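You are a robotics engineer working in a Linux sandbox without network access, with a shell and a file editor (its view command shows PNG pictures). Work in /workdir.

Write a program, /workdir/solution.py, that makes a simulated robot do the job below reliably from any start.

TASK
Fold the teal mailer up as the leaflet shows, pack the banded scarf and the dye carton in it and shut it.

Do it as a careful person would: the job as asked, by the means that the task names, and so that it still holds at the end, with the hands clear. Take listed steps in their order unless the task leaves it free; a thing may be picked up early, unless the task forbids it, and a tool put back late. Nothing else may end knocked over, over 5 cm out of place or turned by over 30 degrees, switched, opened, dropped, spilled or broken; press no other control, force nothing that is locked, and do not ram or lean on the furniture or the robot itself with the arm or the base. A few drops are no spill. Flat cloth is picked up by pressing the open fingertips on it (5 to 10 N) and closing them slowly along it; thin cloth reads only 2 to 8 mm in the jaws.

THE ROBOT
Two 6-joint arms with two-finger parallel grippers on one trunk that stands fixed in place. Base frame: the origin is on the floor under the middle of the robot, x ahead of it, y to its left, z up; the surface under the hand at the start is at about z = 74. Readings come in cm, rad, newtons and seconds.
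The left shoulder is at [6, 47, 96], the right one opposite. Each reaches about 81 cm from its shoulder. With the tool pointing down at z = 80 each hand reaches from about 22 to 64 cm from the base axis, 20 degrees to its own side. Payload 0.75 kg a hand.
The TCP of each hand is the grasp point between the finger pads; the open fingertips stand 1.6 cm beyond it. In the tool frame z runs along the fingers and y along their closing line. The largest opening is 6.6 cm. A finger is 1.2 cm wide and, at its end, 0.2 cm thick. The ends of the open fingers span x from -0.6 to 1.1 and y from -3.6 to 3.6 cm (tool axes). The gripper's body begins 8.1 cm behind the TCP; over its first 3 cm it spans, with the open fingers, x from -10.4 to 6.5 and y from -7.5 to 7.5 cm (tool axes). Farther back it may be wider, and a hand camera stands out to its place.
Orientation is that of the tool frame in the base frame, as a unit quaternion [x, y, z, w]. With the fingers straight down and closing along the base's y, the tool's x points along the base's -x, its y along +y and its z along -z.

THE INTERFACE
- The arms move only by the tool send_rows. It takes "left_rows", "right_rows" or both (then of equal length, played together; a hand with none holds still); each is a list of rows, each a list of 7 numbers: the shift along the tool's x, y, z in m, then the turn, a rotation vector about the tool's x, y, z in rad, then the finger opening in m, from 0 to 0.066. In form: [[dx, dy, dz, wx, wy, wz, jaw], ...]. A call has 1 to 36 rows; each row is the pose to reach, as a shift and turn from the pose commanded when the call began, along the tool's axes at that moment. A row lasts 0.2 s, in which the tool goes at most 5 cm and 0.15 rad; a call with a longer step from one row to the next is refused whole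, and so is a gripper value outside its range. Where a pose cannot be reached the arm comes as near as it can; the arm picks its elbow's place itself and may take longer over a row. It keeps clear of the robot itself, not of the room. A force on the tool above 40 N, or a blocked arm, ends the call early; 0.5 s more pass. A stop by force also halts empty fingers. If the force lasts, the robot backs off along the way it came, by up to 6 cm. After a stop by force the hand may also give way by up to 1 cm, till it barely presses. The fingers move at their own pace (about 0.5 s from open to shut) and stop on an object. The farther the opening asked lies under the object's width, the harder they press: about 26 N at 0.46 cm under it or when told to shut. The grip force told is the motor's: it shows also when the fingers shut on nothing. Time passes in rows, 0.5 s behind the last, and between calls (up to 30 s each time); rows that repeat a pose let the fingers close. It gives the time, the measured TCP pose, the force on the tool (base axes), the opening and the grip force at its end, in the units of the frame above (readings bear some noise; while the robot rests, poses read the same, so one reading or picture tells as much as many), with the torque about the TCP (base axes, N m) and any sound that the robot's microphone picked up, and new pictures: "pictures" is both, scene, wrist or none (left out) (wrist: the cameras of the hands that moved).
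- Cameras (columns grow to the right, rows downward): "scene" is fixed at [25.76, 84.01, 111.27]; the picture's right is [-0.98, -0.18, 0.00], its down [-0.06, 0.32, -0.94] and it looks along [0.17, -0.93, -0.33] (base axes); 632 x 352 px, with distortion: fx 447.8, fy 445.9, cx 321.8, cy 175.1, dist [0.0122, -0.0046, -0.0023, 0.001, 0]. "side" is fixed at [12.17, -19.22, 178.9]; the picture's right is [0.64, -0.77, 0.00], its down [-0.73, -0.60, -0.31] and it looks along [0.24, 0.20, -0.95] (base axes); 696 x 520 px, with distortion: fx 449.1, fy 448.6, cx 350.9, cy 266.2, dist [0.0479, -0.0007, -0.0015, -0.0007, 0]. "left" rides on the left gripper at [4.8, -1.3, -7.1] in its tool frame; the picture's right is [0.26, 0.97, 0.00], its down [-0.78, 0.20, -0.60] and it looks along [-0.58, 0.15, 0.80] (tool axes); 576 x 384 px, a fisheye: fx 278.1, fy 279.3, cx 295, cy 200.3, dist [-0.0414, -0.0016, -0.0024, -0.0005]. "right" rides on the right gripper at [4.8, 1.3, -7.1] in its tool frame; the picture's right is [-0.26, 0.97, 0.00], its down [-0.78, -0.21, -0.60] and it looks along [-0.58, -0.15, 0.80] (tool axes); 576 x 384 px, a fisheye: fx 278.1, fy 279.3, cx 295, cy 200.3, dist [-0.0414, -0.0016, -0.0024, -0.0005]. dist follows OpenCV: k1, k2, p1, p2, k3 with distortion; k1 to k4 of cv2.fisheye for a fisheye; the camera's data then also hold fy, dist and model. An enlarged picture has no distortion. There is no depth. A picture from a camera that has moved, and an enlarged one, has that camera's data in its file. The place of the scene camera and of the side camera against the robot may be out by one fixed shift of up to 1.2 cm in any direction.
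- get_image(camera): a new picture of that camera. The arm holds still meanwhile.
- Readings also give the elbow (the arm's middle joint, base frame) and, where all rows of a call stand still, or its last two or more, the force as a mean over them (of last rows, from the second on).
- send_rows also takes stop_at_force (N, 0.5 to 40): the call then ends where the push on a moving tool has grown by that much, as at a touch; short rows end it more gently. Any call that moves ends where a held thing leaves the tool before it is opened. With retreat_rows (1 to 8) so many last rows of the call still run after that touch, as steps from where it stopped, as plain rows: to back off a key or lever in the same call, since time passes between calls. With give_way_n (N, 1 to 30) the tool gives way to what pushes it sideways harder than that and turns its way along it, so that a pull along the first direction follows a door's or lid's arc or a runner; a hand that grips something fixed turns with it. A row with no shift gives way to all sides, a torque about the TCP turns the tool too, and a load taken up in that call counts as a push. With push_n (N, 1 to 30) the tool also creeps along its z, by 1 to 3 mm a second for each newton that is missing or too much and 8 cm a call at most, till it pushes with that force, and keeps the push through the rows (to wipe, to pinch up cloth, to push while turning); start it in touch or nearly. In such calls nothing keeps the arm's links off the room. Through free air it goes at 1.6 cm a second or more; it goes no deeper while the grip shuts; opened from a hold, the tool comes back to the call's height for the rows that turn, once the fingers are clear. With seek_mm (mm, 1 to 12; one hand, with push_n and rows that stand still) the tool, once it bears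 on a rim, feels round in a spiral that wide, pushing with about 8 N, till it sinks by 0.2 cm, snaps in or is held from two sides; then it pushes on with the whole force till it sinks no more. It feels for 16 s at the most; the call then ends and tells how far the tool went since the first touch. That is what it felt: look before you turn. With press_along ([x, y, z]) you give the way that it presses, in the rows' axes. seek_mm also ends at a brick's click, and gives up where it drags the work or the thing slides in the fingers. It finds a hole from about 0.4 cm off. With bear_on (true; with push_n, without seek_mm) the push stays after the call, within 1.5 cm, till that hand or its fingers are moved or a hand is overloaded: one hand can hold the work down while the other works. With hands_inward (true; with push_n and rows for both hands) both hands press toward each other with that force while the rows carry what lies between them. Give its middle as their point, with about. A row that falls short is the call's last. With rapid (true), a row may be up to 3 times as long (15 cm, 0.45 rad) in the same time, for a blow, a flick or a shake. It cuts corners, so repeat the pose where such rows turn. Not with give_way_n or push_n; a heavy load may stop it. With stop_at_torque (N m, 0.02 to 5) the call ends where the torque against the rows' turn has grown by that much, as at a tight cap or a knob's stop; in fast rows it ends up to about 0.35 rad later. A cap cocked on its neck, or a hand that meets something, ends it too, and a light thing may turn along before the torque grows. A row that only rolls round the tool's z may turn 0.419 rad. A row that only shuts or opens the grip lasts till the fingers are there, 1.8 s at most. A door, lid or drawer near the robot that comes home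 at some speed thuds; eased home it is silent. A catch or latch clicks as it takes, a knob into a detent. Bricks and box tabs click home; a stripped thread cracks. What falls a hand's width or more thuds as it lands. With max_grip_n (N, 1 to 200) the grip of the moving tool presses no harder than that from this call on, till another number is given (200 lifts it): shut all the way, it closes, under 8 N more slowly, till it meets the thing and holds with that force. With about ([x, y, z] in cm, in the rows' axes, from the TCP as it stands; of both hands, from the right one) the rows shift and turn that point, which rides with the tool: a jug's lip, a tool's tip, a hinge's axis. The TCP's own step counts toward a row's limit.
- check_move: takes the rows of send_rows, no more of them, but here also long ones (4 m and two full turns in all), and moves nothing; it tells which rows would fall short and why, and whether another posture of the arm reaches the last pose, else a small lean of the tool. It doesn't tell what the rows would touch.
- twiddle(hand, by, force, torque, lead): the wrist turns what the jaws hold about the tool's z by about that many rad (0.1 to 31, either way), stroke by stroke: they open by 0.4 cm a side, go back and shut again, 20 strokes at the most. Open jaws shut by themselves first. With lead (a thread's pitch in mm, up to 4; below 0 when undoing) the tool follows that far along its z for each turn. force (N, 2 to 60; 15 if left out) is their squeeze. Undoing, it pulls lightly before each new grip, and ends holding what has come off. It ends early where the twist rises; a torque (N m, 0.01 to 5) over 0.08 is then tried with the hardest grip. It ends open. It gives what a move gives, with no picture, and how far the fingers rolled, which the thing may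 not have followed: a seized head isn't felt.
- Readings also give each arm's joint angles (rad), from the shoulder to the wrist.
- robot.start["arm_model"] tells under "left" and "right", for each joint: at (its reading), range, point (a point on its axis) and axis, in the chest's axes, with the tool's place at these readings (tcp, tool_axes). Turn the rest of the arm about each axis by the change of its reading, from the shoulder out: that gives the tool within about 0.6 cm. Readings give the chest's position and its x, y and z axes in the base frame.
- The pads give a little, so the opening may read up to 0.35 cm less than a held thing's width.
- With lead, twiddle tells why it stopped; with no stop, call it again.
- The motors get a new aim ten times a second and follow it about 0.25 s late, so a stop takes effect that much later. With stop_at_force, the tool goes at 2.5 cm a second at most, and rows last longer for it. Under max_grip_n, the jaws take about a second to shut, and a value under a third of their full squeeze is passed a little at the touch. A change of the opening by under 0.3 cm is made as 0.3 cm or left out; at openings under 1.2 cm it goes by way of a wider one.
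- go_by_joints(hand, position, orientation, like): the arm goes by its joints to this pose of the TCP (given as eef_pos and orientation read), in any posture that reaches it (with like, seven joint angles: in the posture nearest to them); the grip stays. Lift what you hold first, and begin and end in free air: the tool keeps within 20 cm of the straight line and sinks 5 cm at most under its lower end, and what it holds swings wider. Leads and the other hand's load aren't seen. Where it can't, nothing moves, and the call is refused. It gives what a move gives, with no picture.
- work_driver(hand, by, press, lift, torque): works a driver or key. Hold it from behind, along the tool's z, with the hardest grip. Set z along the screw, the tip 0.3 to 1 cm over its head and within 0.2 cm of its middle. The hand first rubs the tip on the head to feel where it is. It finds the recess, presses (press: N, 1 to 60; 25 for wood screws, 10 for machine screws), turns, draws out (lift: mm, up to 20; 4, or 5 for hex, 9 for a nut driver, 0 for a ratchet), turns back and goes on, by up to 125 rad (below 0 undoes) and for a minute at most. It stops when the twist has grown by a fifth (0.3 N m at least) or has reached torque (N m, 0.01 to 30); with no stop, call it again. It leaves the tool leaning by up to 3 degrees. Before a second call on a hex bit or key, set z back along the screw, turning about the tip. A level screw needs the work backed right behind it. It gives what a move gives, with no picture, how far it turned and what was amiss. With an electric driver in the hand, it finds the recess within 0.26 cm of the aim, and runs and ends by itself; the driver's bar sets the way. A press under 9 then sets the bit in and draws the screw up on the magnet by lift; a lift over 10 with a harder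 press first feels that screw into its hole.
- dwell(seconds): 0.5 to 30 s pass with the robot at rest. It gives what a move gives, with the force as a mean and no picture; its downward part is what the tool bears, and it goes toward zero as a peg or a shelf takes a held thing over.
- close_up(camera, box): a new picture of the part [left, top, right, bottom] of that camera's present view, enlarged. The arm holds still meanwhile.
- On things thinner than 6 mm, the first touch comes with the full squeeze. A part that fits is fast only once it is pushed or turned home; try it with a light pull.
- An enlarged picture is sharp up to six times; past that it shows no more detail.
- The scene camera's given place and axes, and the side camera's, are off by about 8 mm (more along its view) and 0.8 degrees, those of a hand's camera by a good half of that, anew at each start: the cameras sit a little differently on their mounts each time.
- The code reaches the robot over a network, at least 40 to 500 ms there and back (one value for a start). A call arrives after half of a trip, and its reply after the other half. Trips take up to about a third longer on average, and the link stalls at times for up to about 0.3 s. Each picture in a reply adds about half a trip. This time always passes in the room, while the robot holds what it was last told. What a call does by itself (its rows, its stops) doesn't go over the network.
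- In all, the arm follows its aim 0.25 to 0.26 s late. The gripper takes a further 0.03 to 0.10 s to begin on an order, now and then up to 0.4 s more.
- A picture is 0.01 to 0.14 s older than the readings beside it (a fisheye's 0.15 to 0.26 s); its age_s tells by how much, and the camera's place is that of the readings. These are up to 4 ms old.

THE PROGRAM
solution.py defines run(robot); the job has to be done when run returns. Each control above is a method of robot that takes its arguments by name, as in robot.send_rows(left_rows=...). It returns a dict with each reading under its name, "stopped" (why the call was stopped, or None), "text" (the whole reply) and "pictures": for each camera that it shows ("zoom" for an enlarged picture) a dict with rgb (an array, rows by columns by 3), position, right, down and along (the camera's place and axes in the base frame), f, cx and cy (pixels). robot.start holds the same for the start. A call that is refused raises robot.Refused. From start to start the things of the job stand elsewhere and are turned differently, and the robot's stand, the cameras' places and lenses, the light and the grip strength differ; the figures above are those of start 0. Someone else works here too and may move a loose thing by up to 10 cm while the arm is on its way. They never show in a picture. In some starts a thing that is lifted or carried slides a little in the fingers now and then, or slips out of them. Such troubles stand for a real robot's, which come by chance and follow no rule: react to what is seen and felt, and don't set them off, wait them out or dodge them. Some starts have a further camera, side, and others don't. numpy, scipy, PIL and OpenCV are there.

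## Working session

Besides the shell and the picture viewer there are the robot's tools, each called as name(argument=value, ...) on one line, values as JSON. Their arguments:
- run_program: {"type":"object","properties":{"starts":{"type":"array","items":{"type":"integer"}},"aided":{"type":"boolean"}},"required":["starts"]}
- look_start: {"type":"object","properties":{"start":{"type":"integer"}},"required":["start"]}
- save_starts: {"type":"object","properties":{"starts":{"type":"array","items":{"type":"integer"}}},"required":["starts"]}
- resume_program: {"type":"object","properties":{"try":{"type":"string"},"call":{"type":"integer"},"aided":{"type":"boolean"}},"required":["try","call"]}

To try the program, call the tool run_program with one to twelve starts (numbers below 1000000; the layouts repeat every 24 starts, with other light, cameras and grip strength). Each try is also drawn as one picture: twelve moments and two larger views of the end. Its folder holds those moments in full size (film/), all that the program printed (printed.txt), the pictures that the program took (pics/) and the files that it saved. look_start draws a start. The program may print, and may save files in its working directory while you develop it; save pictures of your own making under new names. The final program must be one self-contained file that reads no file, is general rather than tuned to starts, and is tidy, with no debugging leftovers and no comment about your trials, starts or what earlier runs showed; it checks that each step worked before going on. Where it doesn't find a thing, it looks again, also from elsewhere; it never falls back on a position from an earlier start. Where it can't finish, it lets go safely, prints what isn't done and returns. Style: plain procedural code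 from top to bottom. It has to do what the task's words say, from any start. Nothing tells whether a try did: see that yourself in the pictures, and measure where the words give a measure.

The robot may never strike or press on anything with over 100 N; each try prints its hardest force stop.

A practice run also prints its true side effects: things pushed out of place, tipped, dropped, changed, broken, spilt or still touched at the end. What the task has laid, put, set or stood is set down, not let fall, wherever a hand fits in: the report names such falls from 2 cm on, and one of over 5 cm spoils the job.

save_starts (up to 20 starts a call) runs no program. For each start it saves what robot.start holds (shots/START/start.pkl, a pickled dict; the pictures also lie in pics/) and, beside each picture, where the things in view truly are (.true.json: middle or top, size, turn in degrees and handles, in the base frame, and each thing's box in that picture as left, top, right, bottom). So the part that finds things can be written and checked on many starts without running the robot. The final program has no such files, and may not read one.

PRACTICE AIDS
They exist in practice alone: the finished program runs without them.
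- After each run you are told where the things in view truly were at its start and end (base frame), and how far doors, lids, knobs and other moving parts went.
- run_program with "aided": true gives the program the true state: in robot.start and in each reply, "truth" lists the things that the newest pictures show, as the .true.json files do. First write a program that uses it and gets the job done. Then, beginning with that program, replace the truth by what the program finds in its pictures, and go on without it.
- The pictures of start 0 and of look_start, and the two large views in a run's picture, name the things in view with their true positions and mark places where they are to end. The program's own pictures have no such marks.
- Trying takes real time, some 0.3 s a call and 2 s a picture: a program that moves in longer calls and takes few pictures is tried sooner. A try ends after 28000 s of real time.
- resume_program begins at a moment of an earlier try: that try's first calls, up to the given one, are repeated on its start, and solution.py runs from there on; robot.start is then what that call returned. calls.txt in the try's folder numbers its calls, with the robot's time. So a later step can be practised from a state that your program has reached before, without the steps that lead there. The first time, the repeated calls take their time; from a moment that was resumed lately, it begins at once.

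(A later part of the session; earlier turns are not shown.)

```bash
cd /workdir; cat src/c_model.py src/d_cal.py src/e_track.py
```

```text
# ---------------------------------------------------------------- the mailer
# Its frame: origin in the middle of the bottom, x to the right side wall, y to the lid.

HALF = 0.15


def mirrored(half):
    return half + [(-x, y) for x, y in half[::-1]]


def make_panels():
    """name: (parent, point on the crease, direction of the crease, outline in the flat blank)"""
    ear = [(9.0, 5.97), (13.76, 5.97), (14.17, 6.4), (14.17, 10.09), (11.68, 11.49), (9.0, 11.66)]
    notch = [(0.0, -10.8), (0.55, -10.94), (0.95, -11.33), (1.1, -11.86)]
    corner = [(7.7, 26.28), (7.55, 27.05), (7.09, 27.78), (6.33, 28.29), (5.62, 28.44)]
    wing = [(8.22, 12.23), (9.02, 12.32), (9.9, 12.68), (10.76, 13.27), (11.76, 14.26), (12.65, 15.39),
            (13.52, 16.78), (13.52, 20.25), (8.22, 22.13)]
    panels = {
        "base": (None, None, None, mirrored([(9.33, -5.65), (9.33, 5.65)])),
        "front": ("base", (0, -5.65), (-1, 0), mirrored(notch + [(9.0, -11.86), (9.0, -5.65)])[:-1]),
        "back": ("base", (0, 5.65), (1, 0), mirrored([(9.0, 5.65), (9.0, 11.96)])),
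        "lid": ("back", (0, 11.96), (1, 0), mirrored([(8.22, 11.96), (8.22, 22.86)])),
        "tuck": ("lid", (0, 22.86), (1, 0), mirrored([(7.7, 22.86)] + corner))}
    for hand, s in SIDE.items():
        for name, parent, x, outline in (
                ("outer", "base", 9.33, [(9.33, -5.75), (15.63, -5.75), (15.63, 5.75), (9.33, 5.75)]),
                ("top", hand + " outer", 15.63, [(15.63, -5.33), (16.3, -5.32), (16.3, 5.32), (15.63, 5.33)]),
                ("inner", hand + " top", 16.3, [(16.3, -5.32), (22.3, -5.03), (22.3, 5.03), (16.3, 5.32)]),
                ("front ear", "front", 9.0, [(x, -y) for x, y in ear[::-1]]),
                ("back ear", "back", 9.0, ear),
                ("wing", "lid", 8.22, wing)):
            panels[hand + " " + name] = (parent, (s * x, 0), (0, -s), [(s * a, b) for a, b in outline][::s])
    return panels


PANELS = make_panels()
SLOTS = [[(x - 0.25, y - 1.2), (x - 0.25, y + 1.2), (x + 0.25, y + 1.2), (x + 0.25, y - 1.2)]
         for x in (-8.65, 8.65) for y in (-2.96, 2.96)]


def mailer_axes(pose=None):
    return about(UP, np.degrees((W.pose if pose is None else pose)[2]))


def in_world(points, pose=None):
    """Base-frame place of points given in the mailer's frame, with z from the table."""
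    pose = W.pose if pose is None else pose
    return np.asarray(points, float) @ mailer_axes(pose).T + [pose[0], pose[1], TABLE]


def in_mailer(points):
    return (np.asarray(points, float) - [W.pose[0], W.pose[1], TABLE]) @ mailer_axes()


def panel_frames(angle):
    """For each panel, the turn and shift that take it from the flat blank to its place at these crease angles."""
    frames = {}
    for name, (parent, point, direction, _) in PANELS.items():
        rot, shift = frames.get(parent, (np.eye(3), np.zeros(3)))
        if parent and angle.get(name, 0):
            step, pivot = about([*direction, 0], angle[name]), np.array([*point, HALF])
            rot, shift = rot @ step, shift + rot @ (pivot - step @ pivot)
        frames[name] = rot, shift
    return frames


def on_panel(name, point, angle):
    rot, shift = panel_frames(angle)[name]
    return rot @ point + shift


def flat_outline():
    """Points on the cut edges of the flat blank's upper face, and the outward normals there."""
    outlines = [np.array(p[3], np.float32) for p in PANELS.values()]
    points, normals = [], []
    for i, outline in enumerate(outlines + [np.array(s) for s in SLOTS]):
        for a, b in zip(outline, np.roll(outline, -1, 0)):
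            length = np.linalg.norm(b - a)
            normal = np.array([b[1] - a[1], a[0] - b[0]]) / length
            for s in np.arange(0.2, length - 0.19, 0.25) if length > 0.6 else []:
                q = a + (b - a) * s / length
                on_tab = abs(q[0]) > 22.2 and 1.6 < abs(q[1]) < 4.3
                beside = tuple(map(float, q + 0.08 * normal))
                joined = i < len(outlines) and any(cv2.pointPolygonTest(o, beside, False) >= 0 for o in outlines)
                if not on_tab and not joined:
                    points.append([*q, 2 * HALF])
                    normals.append([*normal, 0])
    return np.array(points), np.array(normals)


FLAT_POINTS, FLAT_NORMALS = flat_outline()


def surface_points(name, step=2.0):
    """A grid of points on a panel of the flat blank, clear of its edges."""
    outline = np.array(PANELS[name][3], np.float32)
    low, high = outline.min(0), outline.max(0)
    grid = [(x, y) for x in np.arange(low[0] + 1.2, high[0], step) for y in np.arange(low[1] + 1.2, high[1], step)]
    return np.array([(x, y, HALF) for x, y in grid if cv2.pointPolygonTest(outline, (float(x), float(y)), True) > 0.9]).reshape(-1, 3)


SURFACE = {name: surface_points(name) for name in PANELS}


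def folded(points, angle):
    """Where the points of each panel lie in the mailer's frame at these crease angles."""
    return np.vstack([points[name] @ rot.T + shift for name, (rot, shift) in panel_frames(angle).items()])


def pose_change(goal, start):
    """The shift and the shortest turn from one pose of the mailer to another."""
    d = np.asarray(goal, float) - start
    return np.array([d[0], d[1], (d[2] + np.pi) % (2 * np.pi) - np.pi])


# ---------------------------------------------------------------- seeing the fingers and the flat blank

def finger_corners(jaw, s):
    """Corners of the last 3.2 cm of a finger in the tool frame: four at its end, four behind."""
    y = jaw / 2
    return np.array([(0.87, y, 1.6), (0.87, y + 0.21, 1.6), (-0.11, y + 0.21, 1.6), (-0.11, y, 1.6),
                     (1.52, y + 0.31, -1.6), (1.52, y + 1.57, -1.6), (-1.25, y + 1.57, -1.6),
                     (-1.25, y + 0.31, -1.6)]) * [1, s, 1]


def finger_silhouette(jaw, eye):
    """Points on the fingers' outline as seen from eye, with the edge's direction and the way out of the finger."""
    faces = [(0, 1, 2, 3), (0, 1, 5, 4), (1, 2, 6, 5), (2, 3, 7, 6), (3, 0, 4, 7)]
    found = []
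    for s in (1, -1):
        c = finger_corners(jaw, s)
        facing = []
        for f in faces:
            n = np.cross(c[f[2]] - c[f[0]], c[f[3]] - c[f[1]])
            facing.append(n @ (c[f[0]] - c.mean(0)) * (n @ (eye - c[f[0]])) > 0)
        for i in range(5):
            for j in range(i):
                ends = c[sorted(set(faces[i]) & set(faces[j]))]
                if len(ends) == 2 and facing[i] != facing[j] and np.linalg.norm(ends[1] - ends[0]) > 0.5:
                    along = unit(ends[1] - ends[0])
                    found += [(p, along, unit(p - c.mean(0)))
                              for p in np.linspace(ends[0] + 0.15 * along, ends[1] - 0.15 * along, 12)]
    return [np.array(a) for a in zip(*found)]


def edge_normals(cam, points, along, outward):
    uv = project(cam, points)
    n = (project(cam, points + 0.02 * along) - uv)[:, ::-1] * [1, -1]
    n /= np.linalg.norm(n, axis=1)[:, None] + 1e-9
    return uv, n * np.sign(np.sum(n * (project(cam, points + 0.02 * outward) - uv), 1))[:, None]


def find_drop(image, uv, normal, reach, ratio):
    """Where, within reach pixels along each normal, the image falls most steeply to under ratio of its value."""
    steps = np.arange(-reach - 3, reach + 3.1, 0.5)
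    profile = sample(image, uv[:, None] + steps[None, :, None] * normal[:, None])
    fall = profile[:, :-4] - profile[:, 4:]
    score = fall[:, 4:-4] * (profile[:, 10:-2] < ratio * profile[:, :-12]) / (1 + (steps[6:-6] / reach) ** 2)
    k, i = score.argmax(1) + 4, np.arange(len(uv))
    a, b, c = fall[i, k - 1], fall[i, k], fall[i, k + 1]
    shift = steps[k + 2] + np.clip(0.25 * (a - c) / np.minimum(a - 2 * b + c, -1e-3), -0.5, 0.5)
    return uv + shift[:, None] * normal, score.max(1)


def align_camera(cam, points, seen, normal, weight, scale, stiffness, home=None):
    """Moves the camera so that the points fall on the edges seen. Gives it, the misses and the information matrix."""
    for _ in range(3):
        miss = np.sum((project(cam, points) - seen) * normal, 1)
        jac = np.array([np.sum((project(nudged(cam, d), points) - seen) * normal, 1) - miss
                        for d in np.eye(6) * 1e-4]).T / 1e-4
        w = weight / (1 + (miss / scale) ** 2)
        info = jac.T @ (jac * w[:, None])
        away = np.r_[cam["position"] - home["position"], turn_of(cam["R"] @ home["R"].T)] if home else np.zeros(6)
        cam = nudged(cam, -np.linalg.solve(info + np.diag(stiffness), jac.T @ (w * miss) + stiffness * away))
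    return cam, miss, info


def fit_mount(reply, hand):
    """The hand camera's true place in the tool frame, from the fingers in its picture."""
    home = camera_of(reply["pictures"][hand])
    rot = Rotation.from_quat(reply[hand + "_orientation"]).as_matrix()
    home.update(position=rot.T @ (home["position"] - reply[hand + "_eef_pos"]), R=rot.T @ home["R"])
    bright = cv2.GaussianBlur(home["rgb"][..., 1].astype(np.float32), (0, 0), 0.6)
    cam = home
    for reach in (30, 25, 15, 8, 4, 3, 2):
        points, along, outward = finger_silhouette(reply[hand + "_grip_width"], cam["position"])
        uv, normal = edge_normals(cam, points, along, outward)
        seen, score = find_drop(bright, uv, -normal, reach, 0.65)
        cam, miss, _ = align_camera(cam, points, seen, normal, score > 12, reach / 4,
                                    np.array([0.25, 0.25, 0.25, 1e4, 1e4, 1e4]), home)
    return cam["position"], cam["R"], np.mean((np.abs(miss) < 0.8) & (score > 12))


def hand_camera(hand, picture):
    p, rot = tool_pose(hand)
    place, axes = W.arm[hand].mount
    return dict(picture, position=p + rot @ place, R=rot @ axes)


def fit_flat(cam, pose, reaches=(30, 20, 12, 8, 5, 3, 3)):
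    """The camera's true place against the flat blank, how many edge points agree, and the information matrix."""
    rgb = cv2.GaussianBlur(cam["rgb"].astype(np.float32), (0, 0), 0.7)
    teal, bright = np.clip(rgb[..., 1] - rgb[..., 0], 0, None), rgb.max(2)
    points, outward = in_world(FLAT_POINTS, pose), FLAT_NORMALS @ mailer_axes(pose).T
    for reach in reaches:
        uv, normal = edge_normals(cam, points, np.cross(UP, outward), outward)
        seen, score = find_drop(teal, uv, normal, reach, 0.45)
        good = ((score > 10) & (seen > 3).all(1) & (seen < np.array(teal.shape[::-1]) - 4).all(1)
                & (sample(bright, seen + 7 * normal) > 60))
        cam, miss, info = align_camera(cam, points, seen, normal, good, reach / 5, np.array([5, 5, 5, 500, 500, 500.0]))
    return cam, int((good & (np.abs(miss) < 1)).sum()), info


def pictures(*hands):
    play({hand: [Pose(*W.arm[hand].goal, W.arm[hand].jaw, W.arm[hand].force)] for hand in hands}, pictures="wrist")
    return [hand_camera(hand, W.reply["pictures"][hand]) for hand in hands]


def colours(cam):
    """Which pixels show the teal card, and which the wooden table."""
    r, g, b = cv2.split(cv2.GaussianBlur(cam["rgb"].astype(np.float32), (0, 0), 0.8))
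    warmth = (r - b) / (r + b + 20)
    return (g - r > 0.17 * (g + r + 10)) & (b < 1.25 * g), warmth > 0.55 * np.median(np.r_[warmth[warmth > 0.12], 0.25])


def pick(image, uv):
    """The image's nearest pixels, and 0 outside it."""
    u, v = np.rint(uv[..., 0]).astype(int), np.rint(uv[..., 1]).astype(int)
    return np.pad(image, 1)[np.clip(v + 1, 0, image.shape[0] + 1), np.clip(u + 1, 0, image.shape[1] + 1)]


def search_pose(cams):
    """The pose, anywhere before the robot, at which most of the mailer falls on teal and least on the table."""
    points = folded(SURFACE, W.angle)
    signs = [cv2.blur(np.subtract(*colours(cam), dtype=np.float32), (5, 5)) for cam in cams]

    def ranked(xs, ys, yaws, stride):
        places = np.array([(x, y, 0) for x in xs for y in ys])
        found = []
        for yaw in yaws:
            world = in_world(points[::stride], (0, 0, yaw)) + places[:, None]
            score = sum(pick(sign, project(cam, world)).mean(1) for cam, sign in zip(cams, signs))
            found.append((score.max() / len(cams), (*places[score.argmax(), :2], yaw)))
        return sorted(found, reverse=True)
    steps = np.linspace(-1, 1, 7)
    coarse = ranked(np.arange(20, 54, 2.0), np.arange(-20, 42, 2.0), np.radians(np.arange(-270, 90, 10)), 3)
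    score, pose = max(ranked(x + 2 * steps, y + 2 * steps, yaw + 0.1 * steps, 1)[0] for _, (x, y, yaw) in coarse[:5])
    return np.array(pose), score


def fit_arms(views):
    """The joints' offsets and the blank's pose that best explain where the hands were seen to be against the blank."""
    def misses(x):
        out = [3 * x[3:], 0.01 * (x[:3] - W.pose)]
        for hand, q, p, rot in views:
            p1, r1 = forward(W.arm[hand], q + x[3:].reshape(2, 6)[HANDS.index(hand)])[:2]
            out += [p1 - in_world(p, x[:3]), 10 * turn_of(r1 @ (mailer_axes(x[:3]) @ rot).T)]
        return np.concatenate(out)
    fit = least_squares(misses, np.r_[W.pose, W.arm["left"].offset, W.arm["right"].offset], loss="soft_l1", f_scale=0.3)
    W.pose = fit.x[:3]
    for arm, offset in zip(W.arm.values(), fit.x[3:].reshape(2, 6)):
        p, rot = forward(arm, inverse(arm, *arm.goal, arm.q + arm.offset)[0] - arm.offset + offset)[:2]
        arm.goal, arm.offset = (p, rot), offset
    return np.sqrt(np.mean(fit.fun[15:] ** 2))


def sight_blank(hand, cam):
    """The hand's joints and its true pose in the mailer's frame, from its picture of the flat blank; None if unsure."""
    arm, pose = W.arm[hand], W.pose
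    true, count, _ = fit_flat(cam, pose)
    if count < 250:
        found = search_pose([cam])[0]
        again, more, _ = fit_flat(cam, found)
        if more > count:
            true, count, pose = again, more, found
    rot = true["R"] @ arm.mount[1].T
    place = (true["position"] - rot @ arm.mount[0] - in_world([0, 0, 0], pose)) @ mailer_axes(pose)
    return (hand, arm.q.copy(), place, mailer_axes(pose).T @ rot) if count > 120 else None


GOODS = {"banded scarf": (11.4, 5.4, 1.9), "dye carton": (9.0, 5.2, 1.8)}
GRIP_DEPTH = 1.2
```

```bash
cd /workdir; cat src/f_fold.py
```

```text
# ---------------------------------------------------------------- poses in the mailer's frame
# Every pose is written for the left hand and the mailer's left side. The right hand takes its mirror image.

def leaning(azimuth, tilt, housing):
    """Tool axes: the fingers point toward azimuth, tilted from straight down; the housing faces its own azimuth."""
    a = np.radians(azimuth)
    return about([np.sin(a), -np.cos(a), 0], tilt) @ about(UP, housing) @ np.diag([-1.0, 1, -1])


def spot(hand, point, lean, jaw, finger=0, force=(0, 0, 0)):
    """The pose with a fingertip (finger 0: the middle of both) at point. The lean may also be given as tool axes."""
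    rot = lean if np.ndim(lean) == 2 else leaning(*lean)
    p = np.asarray(point, float) - rot @ fingertip(jaw, finger)
    flip, axes = np.array([-SIDE[hand], 1, 1]), mailer_axes()
    return Pose(in_world(p * flip), axes @ (rot * flip[:, None] * flip[[1, 0, 2]]), jaw, axes @ (np.array(force) * flip),
                finger * flip[0])


def flap_frame(hand, name, angle):
    """A panel's turn and shift when it is folded to angle; a dict gives the angles of several creases."""
    angles = {key: W.angle[key.replace("left", hand)] for key in PANELS}
    return panel_frames({**angles, **(angle if isinstance(angle, dict) else {name: angle})})[name]


def flap_point(hand, name, angle, along, radius, gap=0.1):
    """The point that lies radius from a flap's crease and gap off its outer face."""
    _, point, direction, _ = PANELS[name]
    rot, shift = flap_frame(hand, name, angle)
    return rot @ ([*point, -gap] + radius * np.cross(UP, [*direction, 0]) + along * np.abs([*direction, 0])) + shift


def on_flap(hand, name, angle, along, radius, lean, jaw, finger=0, push=0, bear=0, gap=0.1):
    """A fingertip on the outer face of a flap: it pushes the flap on, and bears toward its crease."""
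    force = flap_frame(hand, name, angle)[0] @ (push * UP - bear * np.cross(UP, [*PANELS[name][2], 0]))
    return spot(hand, flap_point(hand, name, angle, along, radius, gap), lean, jaw, finger, force)


def shifted(pose, shift):
    return pose._replace(p=pose.p + shift)


def present(hand, jaw=None):
    arm = W.arm[hand]
    return Pose(*arm.goal, arm.jaw if jaw is None else jaw)


def carried(pose, goal):
    """The pose that a hand has when the mailer, and the hand with it, has gone to goal."""
    swing = mailer_axes(goal) @ mailer_axes().T
    return pose._replace(p=in_world(in_mailer(pose.p), goal), rot=swing @ pose.rot, force=swing @ pose.force)


def viewpoint(hand, point, lean):
    """A pose to look from. It follows the mailer as far as the arms reach well."""
    return carried(spot(hand, point, lean, OPEN), np.clip(W.pose, (34, 3, np.radians(-100)), (39, 21, np.radians(-75))))


def home(hand):
    """Beside the mailer and above it, with the camera on it."""
    return viewpoint(hand, (-18, -1, 18), (0, 8, 0))


def look(*hands, changed=()):
    """Brings the mailer's pose and crease angles up to date. The changed creases may stand at any angle."""
    fly(**{hand: [home(hand)] for hand in hands})
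    track(pictures(*hands), changed)


def go(hand, *poses, **options):
    play({hand: poses}, **options)


def wait(seconds):
    take_readings(W.robot.dwell(seconds=seconds))


# ---------------------------------------------------------------- holding the mailer still

def hold(hand, place, lean, jaw=0.0, force=10, height=0.4, way=()):
    """Presses the mailer on the table with the fingertips."""
    def at(z, down=0):
        return spot(hand, (*place, height + z), lean, jaw, force=(0, 0, -down))
    fly(**{hand: [*way, at(9), at(2)]})
    go(hand, at(0.5), speed=0.7, free=True)
    go(hand, at(0), at(0, force), speed=0.4)


def hold_side_flap(hand):
    hold(hand, (-18, 0), (-30, 27, 150), OPEN, 9)


def hold_side_wall(hand, tilt=50):
    hold(hand, (-9.1, -1.6), (0, tilt, 180), 5.0, 6, 7.0, [spot(hand, (-19, -2, 17), (0, 30, 150), 5.0)])


def let_go(hand, height=9):
    go(hand, present(hand), shifted(present(hand), UP), speed=1)
    go(hand, shifted(present(hand), (height - 1) * UP), free=True)


def at_front_wall(hand, x, y, z, jaw, down=0):
    return spot(hand, (x, y, z), (0, 32, 180), jaw, force=(0, 0, -down))


def pinch_front_wall(hand, down=5):
    fly(**{hand: [at_front_wall(hand, -15, -6, 16, 3.5), at_front_wall(hand, -5.5, -5.8, 8.5, 3.5)]})
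    go(hand, at_front_wall(hand, -3.6, -5.65, 4, 3.5), speed=1, free=True)
    go(hand, at_front_wall(hand, -3.6, -5.65, 4, 0), speed=0.1, hold=3)
    go(hand, at_front_wall(hand, -3.6, -5.65, 4, 0, down), speed=0.5)


def free_front_wall(hand):
    go(hand, present(hand), speed=1)
    go(hand, present(hand, 3.5), hold=2)
    go(hand, at_front_wall(hand, -5.5, -5.8, 8.5, 3.5), at_front_wall(hand, -15, -6, 16, 3.5), free=True)


# ---------------------------------------------------------------- front wall, back wall and ears

def lift_edge(hand, name, along, radius, lean, finger):
    """Sets an open finger on the table beside a flat flap, bears against the flap's edge and lifts it a little."""
    def beside(gap, height, down=0, bear=0):
        pose = on_flap(hand, name, 0, along, radius + gap, lean, 6.0, finger, bear=bear, gap=-height)
        return pose._replace(force=pose.force - down * UP)
    fly(**{hand: [beside(0.7, 8), beside(0.7, 2.5)]})
    for _ in range(4):
        go(hand, beside(0.7, 0.6), speed=0.7, free=True)
        go(hand, beside(0.7, 0, 1), beside(0, 0, 1), beside(0, 0, 1, 6), speed=0.15)
        go(hand, beside(0, 0, 0, 6), on_flap(hand, name, 13, along, radius, lean, 6.0, finger, bear=6, gap=0), speed=0.3)
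        if W.reply[hand + "_finger_force"] > 1.2:
            return
        go(hand, beside(0, 2), beside(0.7, 2), speed=1)
    raise Blocked(f"the finger slips off the {name}")


def loosen_ear(wall):
    """Bends the left ear of a flat wall up, so that a finger can get under it."""
    name, lean = f"left {wall} ear", (0, 5, 90)
    y, place, grip = {"back": (8.3, 4.5, (15, 30, 90)), "front": (-8.0, -4.5, (0, 26, 40))}[wall]
    hold("right", (-6.5, place), grip)
    look("left")
    lift_edge("left", name, y, 5.17, lean, 1)
    go("left", *[on_flap("left", name, a, y, 5.17, lean, 6.0, 1, bear=b, gap=0) for a, b in ((22, 5.5), (38, 4))],
       speed=0.5, hold=8)
    go("left", *[on_flap("left", name, a, y, r, lean, 6.0, 1, gap=0) for a, r in ((38, 5.5), (30, 6.5), (40, 9))], speed=1)
    let_go("right")


def raise_wall(wall):
    """Slides a finger under the loosened ear and on under the wall, and swings the wall up."""
    grip, lean, track, arc = {
        "back": ((60, 37.5, 30), (-15, 57, 75), ((-15.2, 9.5), (-13.5, 9.8), (-9.6, 10.4)),
                 ((10, -8, 5.0, (-12, 56, 68)), (25, -7.3, 5.4, (-8, 62, 60)), (45, -7, 5.6, (-11, 79, 35)),
                  (70, -7, 5.6, (-13, 79, 14)), (85, -7, 5.6, (-14, 76, 7)), (100, -7, 5.6, (-14, 73, 0)))),
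        "front": ((0, 30, 30), (-12, 57, 80), ((-15.2, -9.3), (-13.5, -9.5), (-9.6, -10.1)),
                  ((11, -8.3, 4.7, (-12, 59, 85)), (25, -7.6, 4.9, (-12, 65, 88)), (42, -7.3, 5.1, (-8, 70, 92)),
                   (65, -7.3, 5.2, (-2, 70, 95)), (88, -7.3, 5.2, (5, 65, 95))))}[wall]
    hold("right", (-6.5, 0), grip)
    look("left")
    start, y = track[0], track[0][1]
    fly(left=[spot("left", (-18, y, 9), (0, 25, 80), OPEN, 1), spot("left", (-16, y, 1.7), lean, OPEN, 1)])
    go("left", spot("left", (*start, 0.5), lean, OPEN, 1), speed=0.6, free=True)
    go("left", *[spot("left", (*place, 0.42), lean, OPEN, 1) for place in track[1:]], speed=0.7)
    poses = [on_flap("left", wall, a, x, r, way, OPEN, 1) for a, x, r, way in arc]
    go("left", *poses, speed=1.2, hold=10)
    go("left", *poses[:1:-1], on_flap("left", wall, 36, -19, 5.6, arc[2][3], OPEN, 1), speed=1.5)
    fly(left=[spot("left", (-20, y / 2, 13), (0, 45, 50), OPEN)])
    let_go("right", 12)


def crease_front_wall():
    """Folds the half-raised front wall far inward and holds it there, so that it springs back to upright."""
    def at_edge(angle, tilt, push=1):
        pose = on_flap("left", "front", angle, -2.6, 6.2, (90, tilt, 0), 6.0, -1, push)
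        return shifted(pose, 1.3 * pose.rot[:, 2])

    def on_face(angle, radius, push=0, bear=0):
        return on_flap("left", "front", angle, -2.6, radius, (90, 20, 0), 6.0, -1, push, bear)
    hold_side_flap("right")
    look("left")
    angle = W.angle["front"]
    before = shifted(at_edge(angle, 9, 0), -0.9 * mailer_axes()[:, 1])
    fly(left=[shifted(before, 6 * UP), before])
    go("left", *[at_edge(a, t) for a, t in ((angle, 9), (55, 15), (70, 20)) if a >= angle],
       *[on_face(*k) for k in ((85, 5.0, 2, 0), (105, 5.0, 2, 1), (125, 5.1, 3, 2), (140, 5.2, 3, 1), (150, 5.2, 3, 1))],
       speed=0.8)
    wait(SETTING)
    go("left", *[on_face(a, 5.3) for a in (145, 130, 110, 90, 78)], spot("left", (-2.6, -8, 11), (90, 20, 0), 6.0, -1), speed=1.5)
    let_go("right")


def behind_back_wall(hand, angle, x, push=0, bear=0):
    lean = [np.interp(angle, (45, 70, 90, 110, 150), k) for k in ((-10, -25, -40, -60, -68), (68, 76, 70, 60, 58),
                                                                  (48, 5, -28, -58, -62))]
    return on_flap(hand, "back", angle, x, 5.4, lean, OPEN, 1, push, bear)


def crease_back_wall():
    """Folds the half-raised back wall far inward and holds it there, so that it springs back to upright."""
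    hold_side_flap("right")
    look("left")
    angle = min(W.angle["back"], 75) - 8
    fly(left=[spot("left", (-20, 3, 13), (0, 45, 35), OPEN), behind_back_wall("left", angle, -19)])
    go("left", behind_back_wall("left", angle, -7.3), speed=2)
    go("left", *[behind_back_wall("left", a, -7.3, push, bear)
                 for a, push, bear in ((70, 1, 0), (90, 1, 1), (110, 2, 2), (130, 2, 2), (150, 3, 1))], speed=1)
    wait(SETTING)
    go("left", *[behind_back_wall("left", a, -7.3) for a in (150, 130, 110, 90, 70)], behind_back_wall("left", 70, -19),
       speed=1.5)
    fly(left=[spot("left", (-20, 3, 13), (0, 45, 10), OPEN)])
    let_go("right")


def fold_ear(hand, wall):
    """Pushes an ear of a raised wall far inward and holds it there, so that it springs back to square."""
    name, y = f"left {wall} ear", {"back": 7.6, "front": -7.6}[wall]
    leans = {"back": ((5, 50, 90), (8, 51, 95), (14, 54, 105)), "front": ((0, 45, 110), (0, 45, 110), (-14, 52, 120))}[wall]

    def at(angle, radius=None, push=0, upright=None):
        lean = [np.interp(angle, (45, 80, 163), k) for k in zip(*leans)]
        angles = {name: angle, wall: upright or min(W.angle[wall], 88)}
        return on_flap(hand, name, angles, y, radius or np.interp(angle, (0, 145), (4.55, 4.3)), lean, 0, push=push, gap=0.2)
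    hold_side_flap(OTHER[hand])
    look(hand)
    start = min(W.angle[f"{hand} {wall} ear"], 40)
    fly(**{hand: [spot(hand, (-18, y * 0.6, 9), leans[0], 0), shifted(at(start - 14, 7.5), 1.5 * UP), at(start - 14, 7.5)]})
    go(hand, at(start - 25), speed=1, free=True)
    go(hand, *[at(a, push=1) for a in (start + 15, 55, 80)], *[at(a, push=1, upright=88) for a in (120, 145, 163)], speed=1)
    wait(SETTING)
    go(hand, *[at(a, upright=90) for a in (145, 120, 80)], spot(hand, (-13, y * 0.2, 5), leans[0], 0),
       spot(hand, (-17, 0, 11), leans[0], 0), speed=1.5)
    let_go(OTHER[hand])


def straighten_walls():
    """Pushes the back and the front wall upright again after the work on their ears."""
    def behind(angle, x):
        lean = [np.interp(angle, (60, 75, 91), k) for k in ((-15, -20, -25), (70, 72, 72), (30, 15, 0))]
        return on_flap("right", "back", angle, x, 5.0, lean, OPEN, 1)
    hold_side_flap("left")
    look("right")
    if W.angle["back"] < UPRIGHT:
        start = W.angle["back"] - 10
        fly(right=[spot("right", (-20, 5, 11), (0, 50, 50), OPEN, 1), behind(start, -19)])
        go("right", behind(start, -7.3), speed=2, free=True)
        go("right", behind(80, -7.3), behind(92, -7.3), speed=0.7, hold=5)
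        go("right", behind(75, -7.3), behind(75, -19), spot("right", (-20, 2, 11), (0, 50, 50), OPEN, 1), speed=1.5)
    if W.angle["front"] < UPRIGHT:
        lean = (60, 22, 0)
        outside = on_flap("right", "front", W.angle["front"] - 12, -4.5, 5.0, lean, 5.0, -1)
        fly(right=[spot("right", (-14, -7, 13), lean, 5.0, -1), shifted(outside, 5 * UP), outside])
        go("right", on_flap("right", "front", 95, -4.5, 5.0, lean, 5.0, -1), speed=0.7, hold=5)
        go("right", outside, shifted(outside, 5 * UP), spot("right", (-14, -7, 13), lean, 5.0, -1), speed=1.5)
    let_go("left")


# ---------------------------------------------------------------- the side walls

ROLL_AT = -0.8


def curl(outer, top, inner):
    return {"left outer": outer, "left top": top, "left inner": inner}


def across(tilt):
    """The lean with the jaws across the side wall, tilted outward."""
    return np.degrees(np.arctan2(6, tilt)), np.hypot(6, tilt), -90


def at_flap_end(hand, angles, depth, lean, jaw, finger, bear=0, out=0):
    pose = on_flap(hand, "left inner", curl(*angles), ROLL_AT, 6.0 + out, lean, jaw, finger, bear=bear, gap=0)
    return shifted(pose, -depth * UP)


def loosen_side(hand):
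    """Bends the end of a flat side flap up, so that a finger can get under it."""
    lean = (0, 20, -85)
    lift_edge(hand, "left inner", ROLL_AT, 6.0, (0, 5, -85), -1)
    go(hand, *[at_flap_end(hand, (0, top, inner), 0, (0, tilt, -85), 6.0, -1, bear)
               for top, inner, tilt, bear in ((12, 14, 8, 5), (13, 32, 14, 4), (13, 47, 18, 4))], speed=0.5)
    go(hand, at_flap_end(hand, (0, 13, 44), 0, lean, 6.0, -1, out=0.5), at_flap_end(hand, (0, 10, 35), 0, lean, 6.0, -1, out=1.6),
       spot(hand, (-23.3, ROLL_AT, 3), lean, 6.0, -1), speed=1)


def raise_side(hand):
    """Gets the shut fingers under the loosened side flap, swings it up and lets it spring back half way."""
    lean = (0, 20, -85)

    def under(angles, jaw):
        return on_flap(hand, "left inner", curl(*angles), ROLL_AT, 4.4, lean, jaw, 1)
    go(hand, spot(hand, (-23.3, ROLL_AT, 3), lean, 0, -1), hold=2)
    go(hand, spot(hand, (-22.8, ROLL_AT, 0.6), lean, 0, 1), speed=0.7, free=True)
    go(hand, spot(hand, (-22.1, ROLL_AT, 0.6), lean, 0, 1),
       *[at_flap_end(hand, a, depth, lean, 0, 1) for a, depth in (((2, 8, 30), 2.3), ((20, 8, 33), 2.0), ((45, 8, 33), 1.7))],
       speed=0.6)
    go(hand, under((62, 7, 30), 3), under((82, 7, 30), 5.5), speed=1, hold=3)
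    go(hand, under((60, 3, 25), 5.5), *[at_flap_end(hand, a, depth, lean, 5.5, 1)
                                        for a, depth in (((45, 0, 19), 1.5), ((33, 0, 19), 1.0), ((33, 0, 19), -3))],
       speed=1.2, free=True)


def roll_side(hand):
    """Pushes the half-raised side flap upright, and breaks its top crease over the ears."""
    lean = (*across(18)[:2], -85)

    def pressing(angles, radius, inward, down, jaw):
        return spot(hand, flap_point(hand, "left inner", curl(*angles), ROLL_AT, radius), lean, jaw, 1, (inward, 0, -down))
    rest = [W.angle[f"{hand} {part}"] for part in ("outer", "top", "inner")]
    rest[0] -= 8
    fly(**{hand: [at_flap_end(hand, rest, -3, lean, 5.5, 1)]})
    go(hand, at_flap_end(hand, rest, 4.0, lean, 5.5, 1), speed=1.2, free=True)
    go(hand, at_flap_end(hand, (45, 3, 24), 4.4, lean, 5.5, 1),
       *[on_flap(hand, "left inner", curl(a, 5, 25), ROLL_AT, 0.6, lean, 5.5, 1) for a in (62, 78, 90)], speed=0.7)
    go(hand, pressing((91, 20, 35), 0.5, 3, 1, 5.5), pressing((91, 55, 30), 0.4, 3, 3, 4), pressing((91, 90, 30), 0.2, 1, 6, 3),
       pressing((91, 90, 30), 0.2, 1, 9, 3), speed=0.3, hold=6)
    go(hand, pressing((91, 90, 35), 0.8, 0, 2, 2.0), pressing((91, 90, 50), 1.4, 0, 2, 1.7), speed=0.3)


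def squeeze_side(hand):
    """Goes astride the outer and the inner wall and squeezes them together, so that the tabs come over their slots."""
    def astride(angles, outer, inner):
        a = flap_point(hand, "left outer", curl(*angles), ROLL_AT, outer)
        b = flap_point(hand, "left inner", curl(*angles), ROLL_AT, inner)
        tilt = np.degrees(np.arctan2((b - a)[2], (b - a)[0]))
        return spot(hand, b, across(tilt), min(np.linalg.norm(b - a) - 0.2, OPEN), 1)
    go(hand, astride((90, 88, 45), 3.0, 3.2), astride((90, 88, 55), 2.0, 4.6), speed=0.5)
    go(hand, *[spot(hand, (-9.5 + jaw / 2, ROLL_AT, z), across(0), jaw)
               for z, jaw in ((2.0, 2.6), (2.3, 2.0), (2.5, 1.4), (2.5, 0.8))], speed=0.2, hold=2)
    go(hand, spot(hand, (-9, ROLL_AT, 1.4), across(0), 0.8, force=(0, 0, -5)), speed=0.3)
    go(hand, spot(hand, (-9, ROLL_AT, 1.6), across(0), 2.5), hold=3)
    go(hand, spot(hand, (-9, ROLL_AT, 8.5), across(0), 2.5), speed=2, free=True)


def press_side(hand):
    """Presses on the side wall's top, so that the tabs click home."""
    go(hand, *[spot(hand, (-8.8, ROLL_AT, z), across(5), 0) for z in (8, 7.3)], speed=0.5, free=True)
    go(hand, *[spot(hand, (-8.8, ROLL_AT, 6.6), across(5), 0, force=(0, 0, -down)) for down in (0, 10)], speed=0.3, hold=3)
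    let_go(hand)


def lift_side(hand):
    pinch_front_wall(OTHER[hand])
    look(hand)
    loosen_side(hand)
    raise_side(hand)
    fly(**{hand: [home(hand)]})
    free_front_wall(OTHER[hand])


def latch_side(hand):
    pinch_front_wall(OTHER[hand])
    look(hand)
    roll_side(hand)
    squeeze_side(hand)
    press_side(hand)
    fly(**{hand: [home(hand)]})
    free_front_wall(OTHER[hand])


# ---------------------------------------------------------------- wings, tuck flap and lid

def fold_wing(hand):
    """Pinches a wing from above, turns it far inward and holds it there, so that it springs back to square."""
    def at(angle, jaw, above=0):
        rot, shift = flap_frame(hand, "left wing", {"left wing": angle, "lid": 90 - W.angle["back"]})
        return spot(hand, rot @ [-12.4, 19.5 + above, HALF] + shift, rot @ [[-1, 0, 0], [0, 0, -1], [0, -1, 0]], jaw)
    hold_side_wall(OTHER[hand])
    look(hand)
    start = W.angle[hand + " wing"]
    fly(**{hand: [at(start, 5, 4)]})
    go(hand, at(start, 5), speed=1, free=True)
    go(hand, at(start, 0), hold=2)
    go(hand, *[at(a, 0) for a in np.linspace(start, 155, 11)], speed=1)
    wait(2 * SETTING)
    go(hand, *[at(a, 0) for a in (135, 120, 105, 96)], speed=1.5)
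    go(hand, at(96, 3), hold=2)
    go(hand, at(96, 3, 4), spot(hand, (-18, -1, 19), (0, 0, 80), 3), free=True)
    let_go(OTHER[hand])


def fold_tuck():
    """Pinches the tuck flap from above and turns it forward."""
    def at(angle, jaw, back=0, lid=0):
        rot = about([1, 0, 0], angle + lid) @ leaning(0, 25, 0)
        point = flap_point("left", "tuck", {"back": 90, "lid": lid, "tuck": angle}, -3, 4.0, -HALF)
        return spot("left", point - back * rot[:, 2], rot, jaw)
    hold_side_wall("right")
    look("left")
    start = W.angle["tuck"]
    fly(left=[spot("left", (-14, 0, 26), (0, 15, 0), 5), at(start, 5, 4)])
    go("left", at(start, 5), speed=1, free=True)
    go("left", at(start, 0), hold=2)
    go("left", *[at(a, 0, 0, -a / 10) for a in np.linspace(start, 100, 6)[1:]], speed=1)
    wait(SETTING)
    go("left", at(80, 0), at(66, 0), speed=1.5)
    go("left", at(66, 3), hold=2)
    go("left", at(66, 3, 4), free=True)
    fly(left=[spot("left", (-16, -4, 22), (50, 40, 0), OPEN)])
    let_go("right")


def shut_lid():
    """With one finger on the tuck flap and one on the lid, leads the flap in behind the front wall; presses the lid down."""
    def point(name, radius, lid, tuck):
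        return flap_point("left", name, {"back": 90, "lid": lid, "tuck": tuck}, -3, radius, 0.05)

    def on_tuck(lid, tuck, tilt, jaw, above=0):
        return spot("left", point("tuck", 3.4, lid, tuck) + above * UP, (90, tilt, 0), jaw, -1)

    def on_lid(lid, tilt, jaw, down=0):
        return spot("left", point("lid", 7.9, lid, 90), (90, tilt, 0), jaw, 1, (0, 0, -down))
    hold_side_wall("right")
    look("left")
    lid, tuck = W.angle["back"] + W.angle["lid"] - 90, W.angle["tuck"]
    fly(left=[spot("left", (-14, -2, 25), (0, 8, 0), 5, -1), on_tuck(lid, tuck, 0, 5, 4)])
    go("left", on_tuck(lid, tuck, 0, 5, 0.6), speed=1, free=True)
    go("left", on_tuck(lid, tuck, 0, 5), on_tuck(lid, max(tuck, 75), 0, 5),
       *[on_tuck(max(lid, k[0]), *k[1:]) for k in ((10, 95, 0, 5), (20, 110, 0, 3.5), (35, 118, 5, 3.6), (50, 118, 18, 3.7),
                                                   (60, 118, 26, 3.8), (70, 116, 30, 4.2))], speed=0.5)
    go("left", on_lid(73, 25, 5.5), on_lid(80, 15, 6), on_lid(90, 10, 6, 3), on_lid(90, 10, 6, 8), speed=0.4)
    wait(SETTING)
    let_go("left", 8)
    let_go("right")
```

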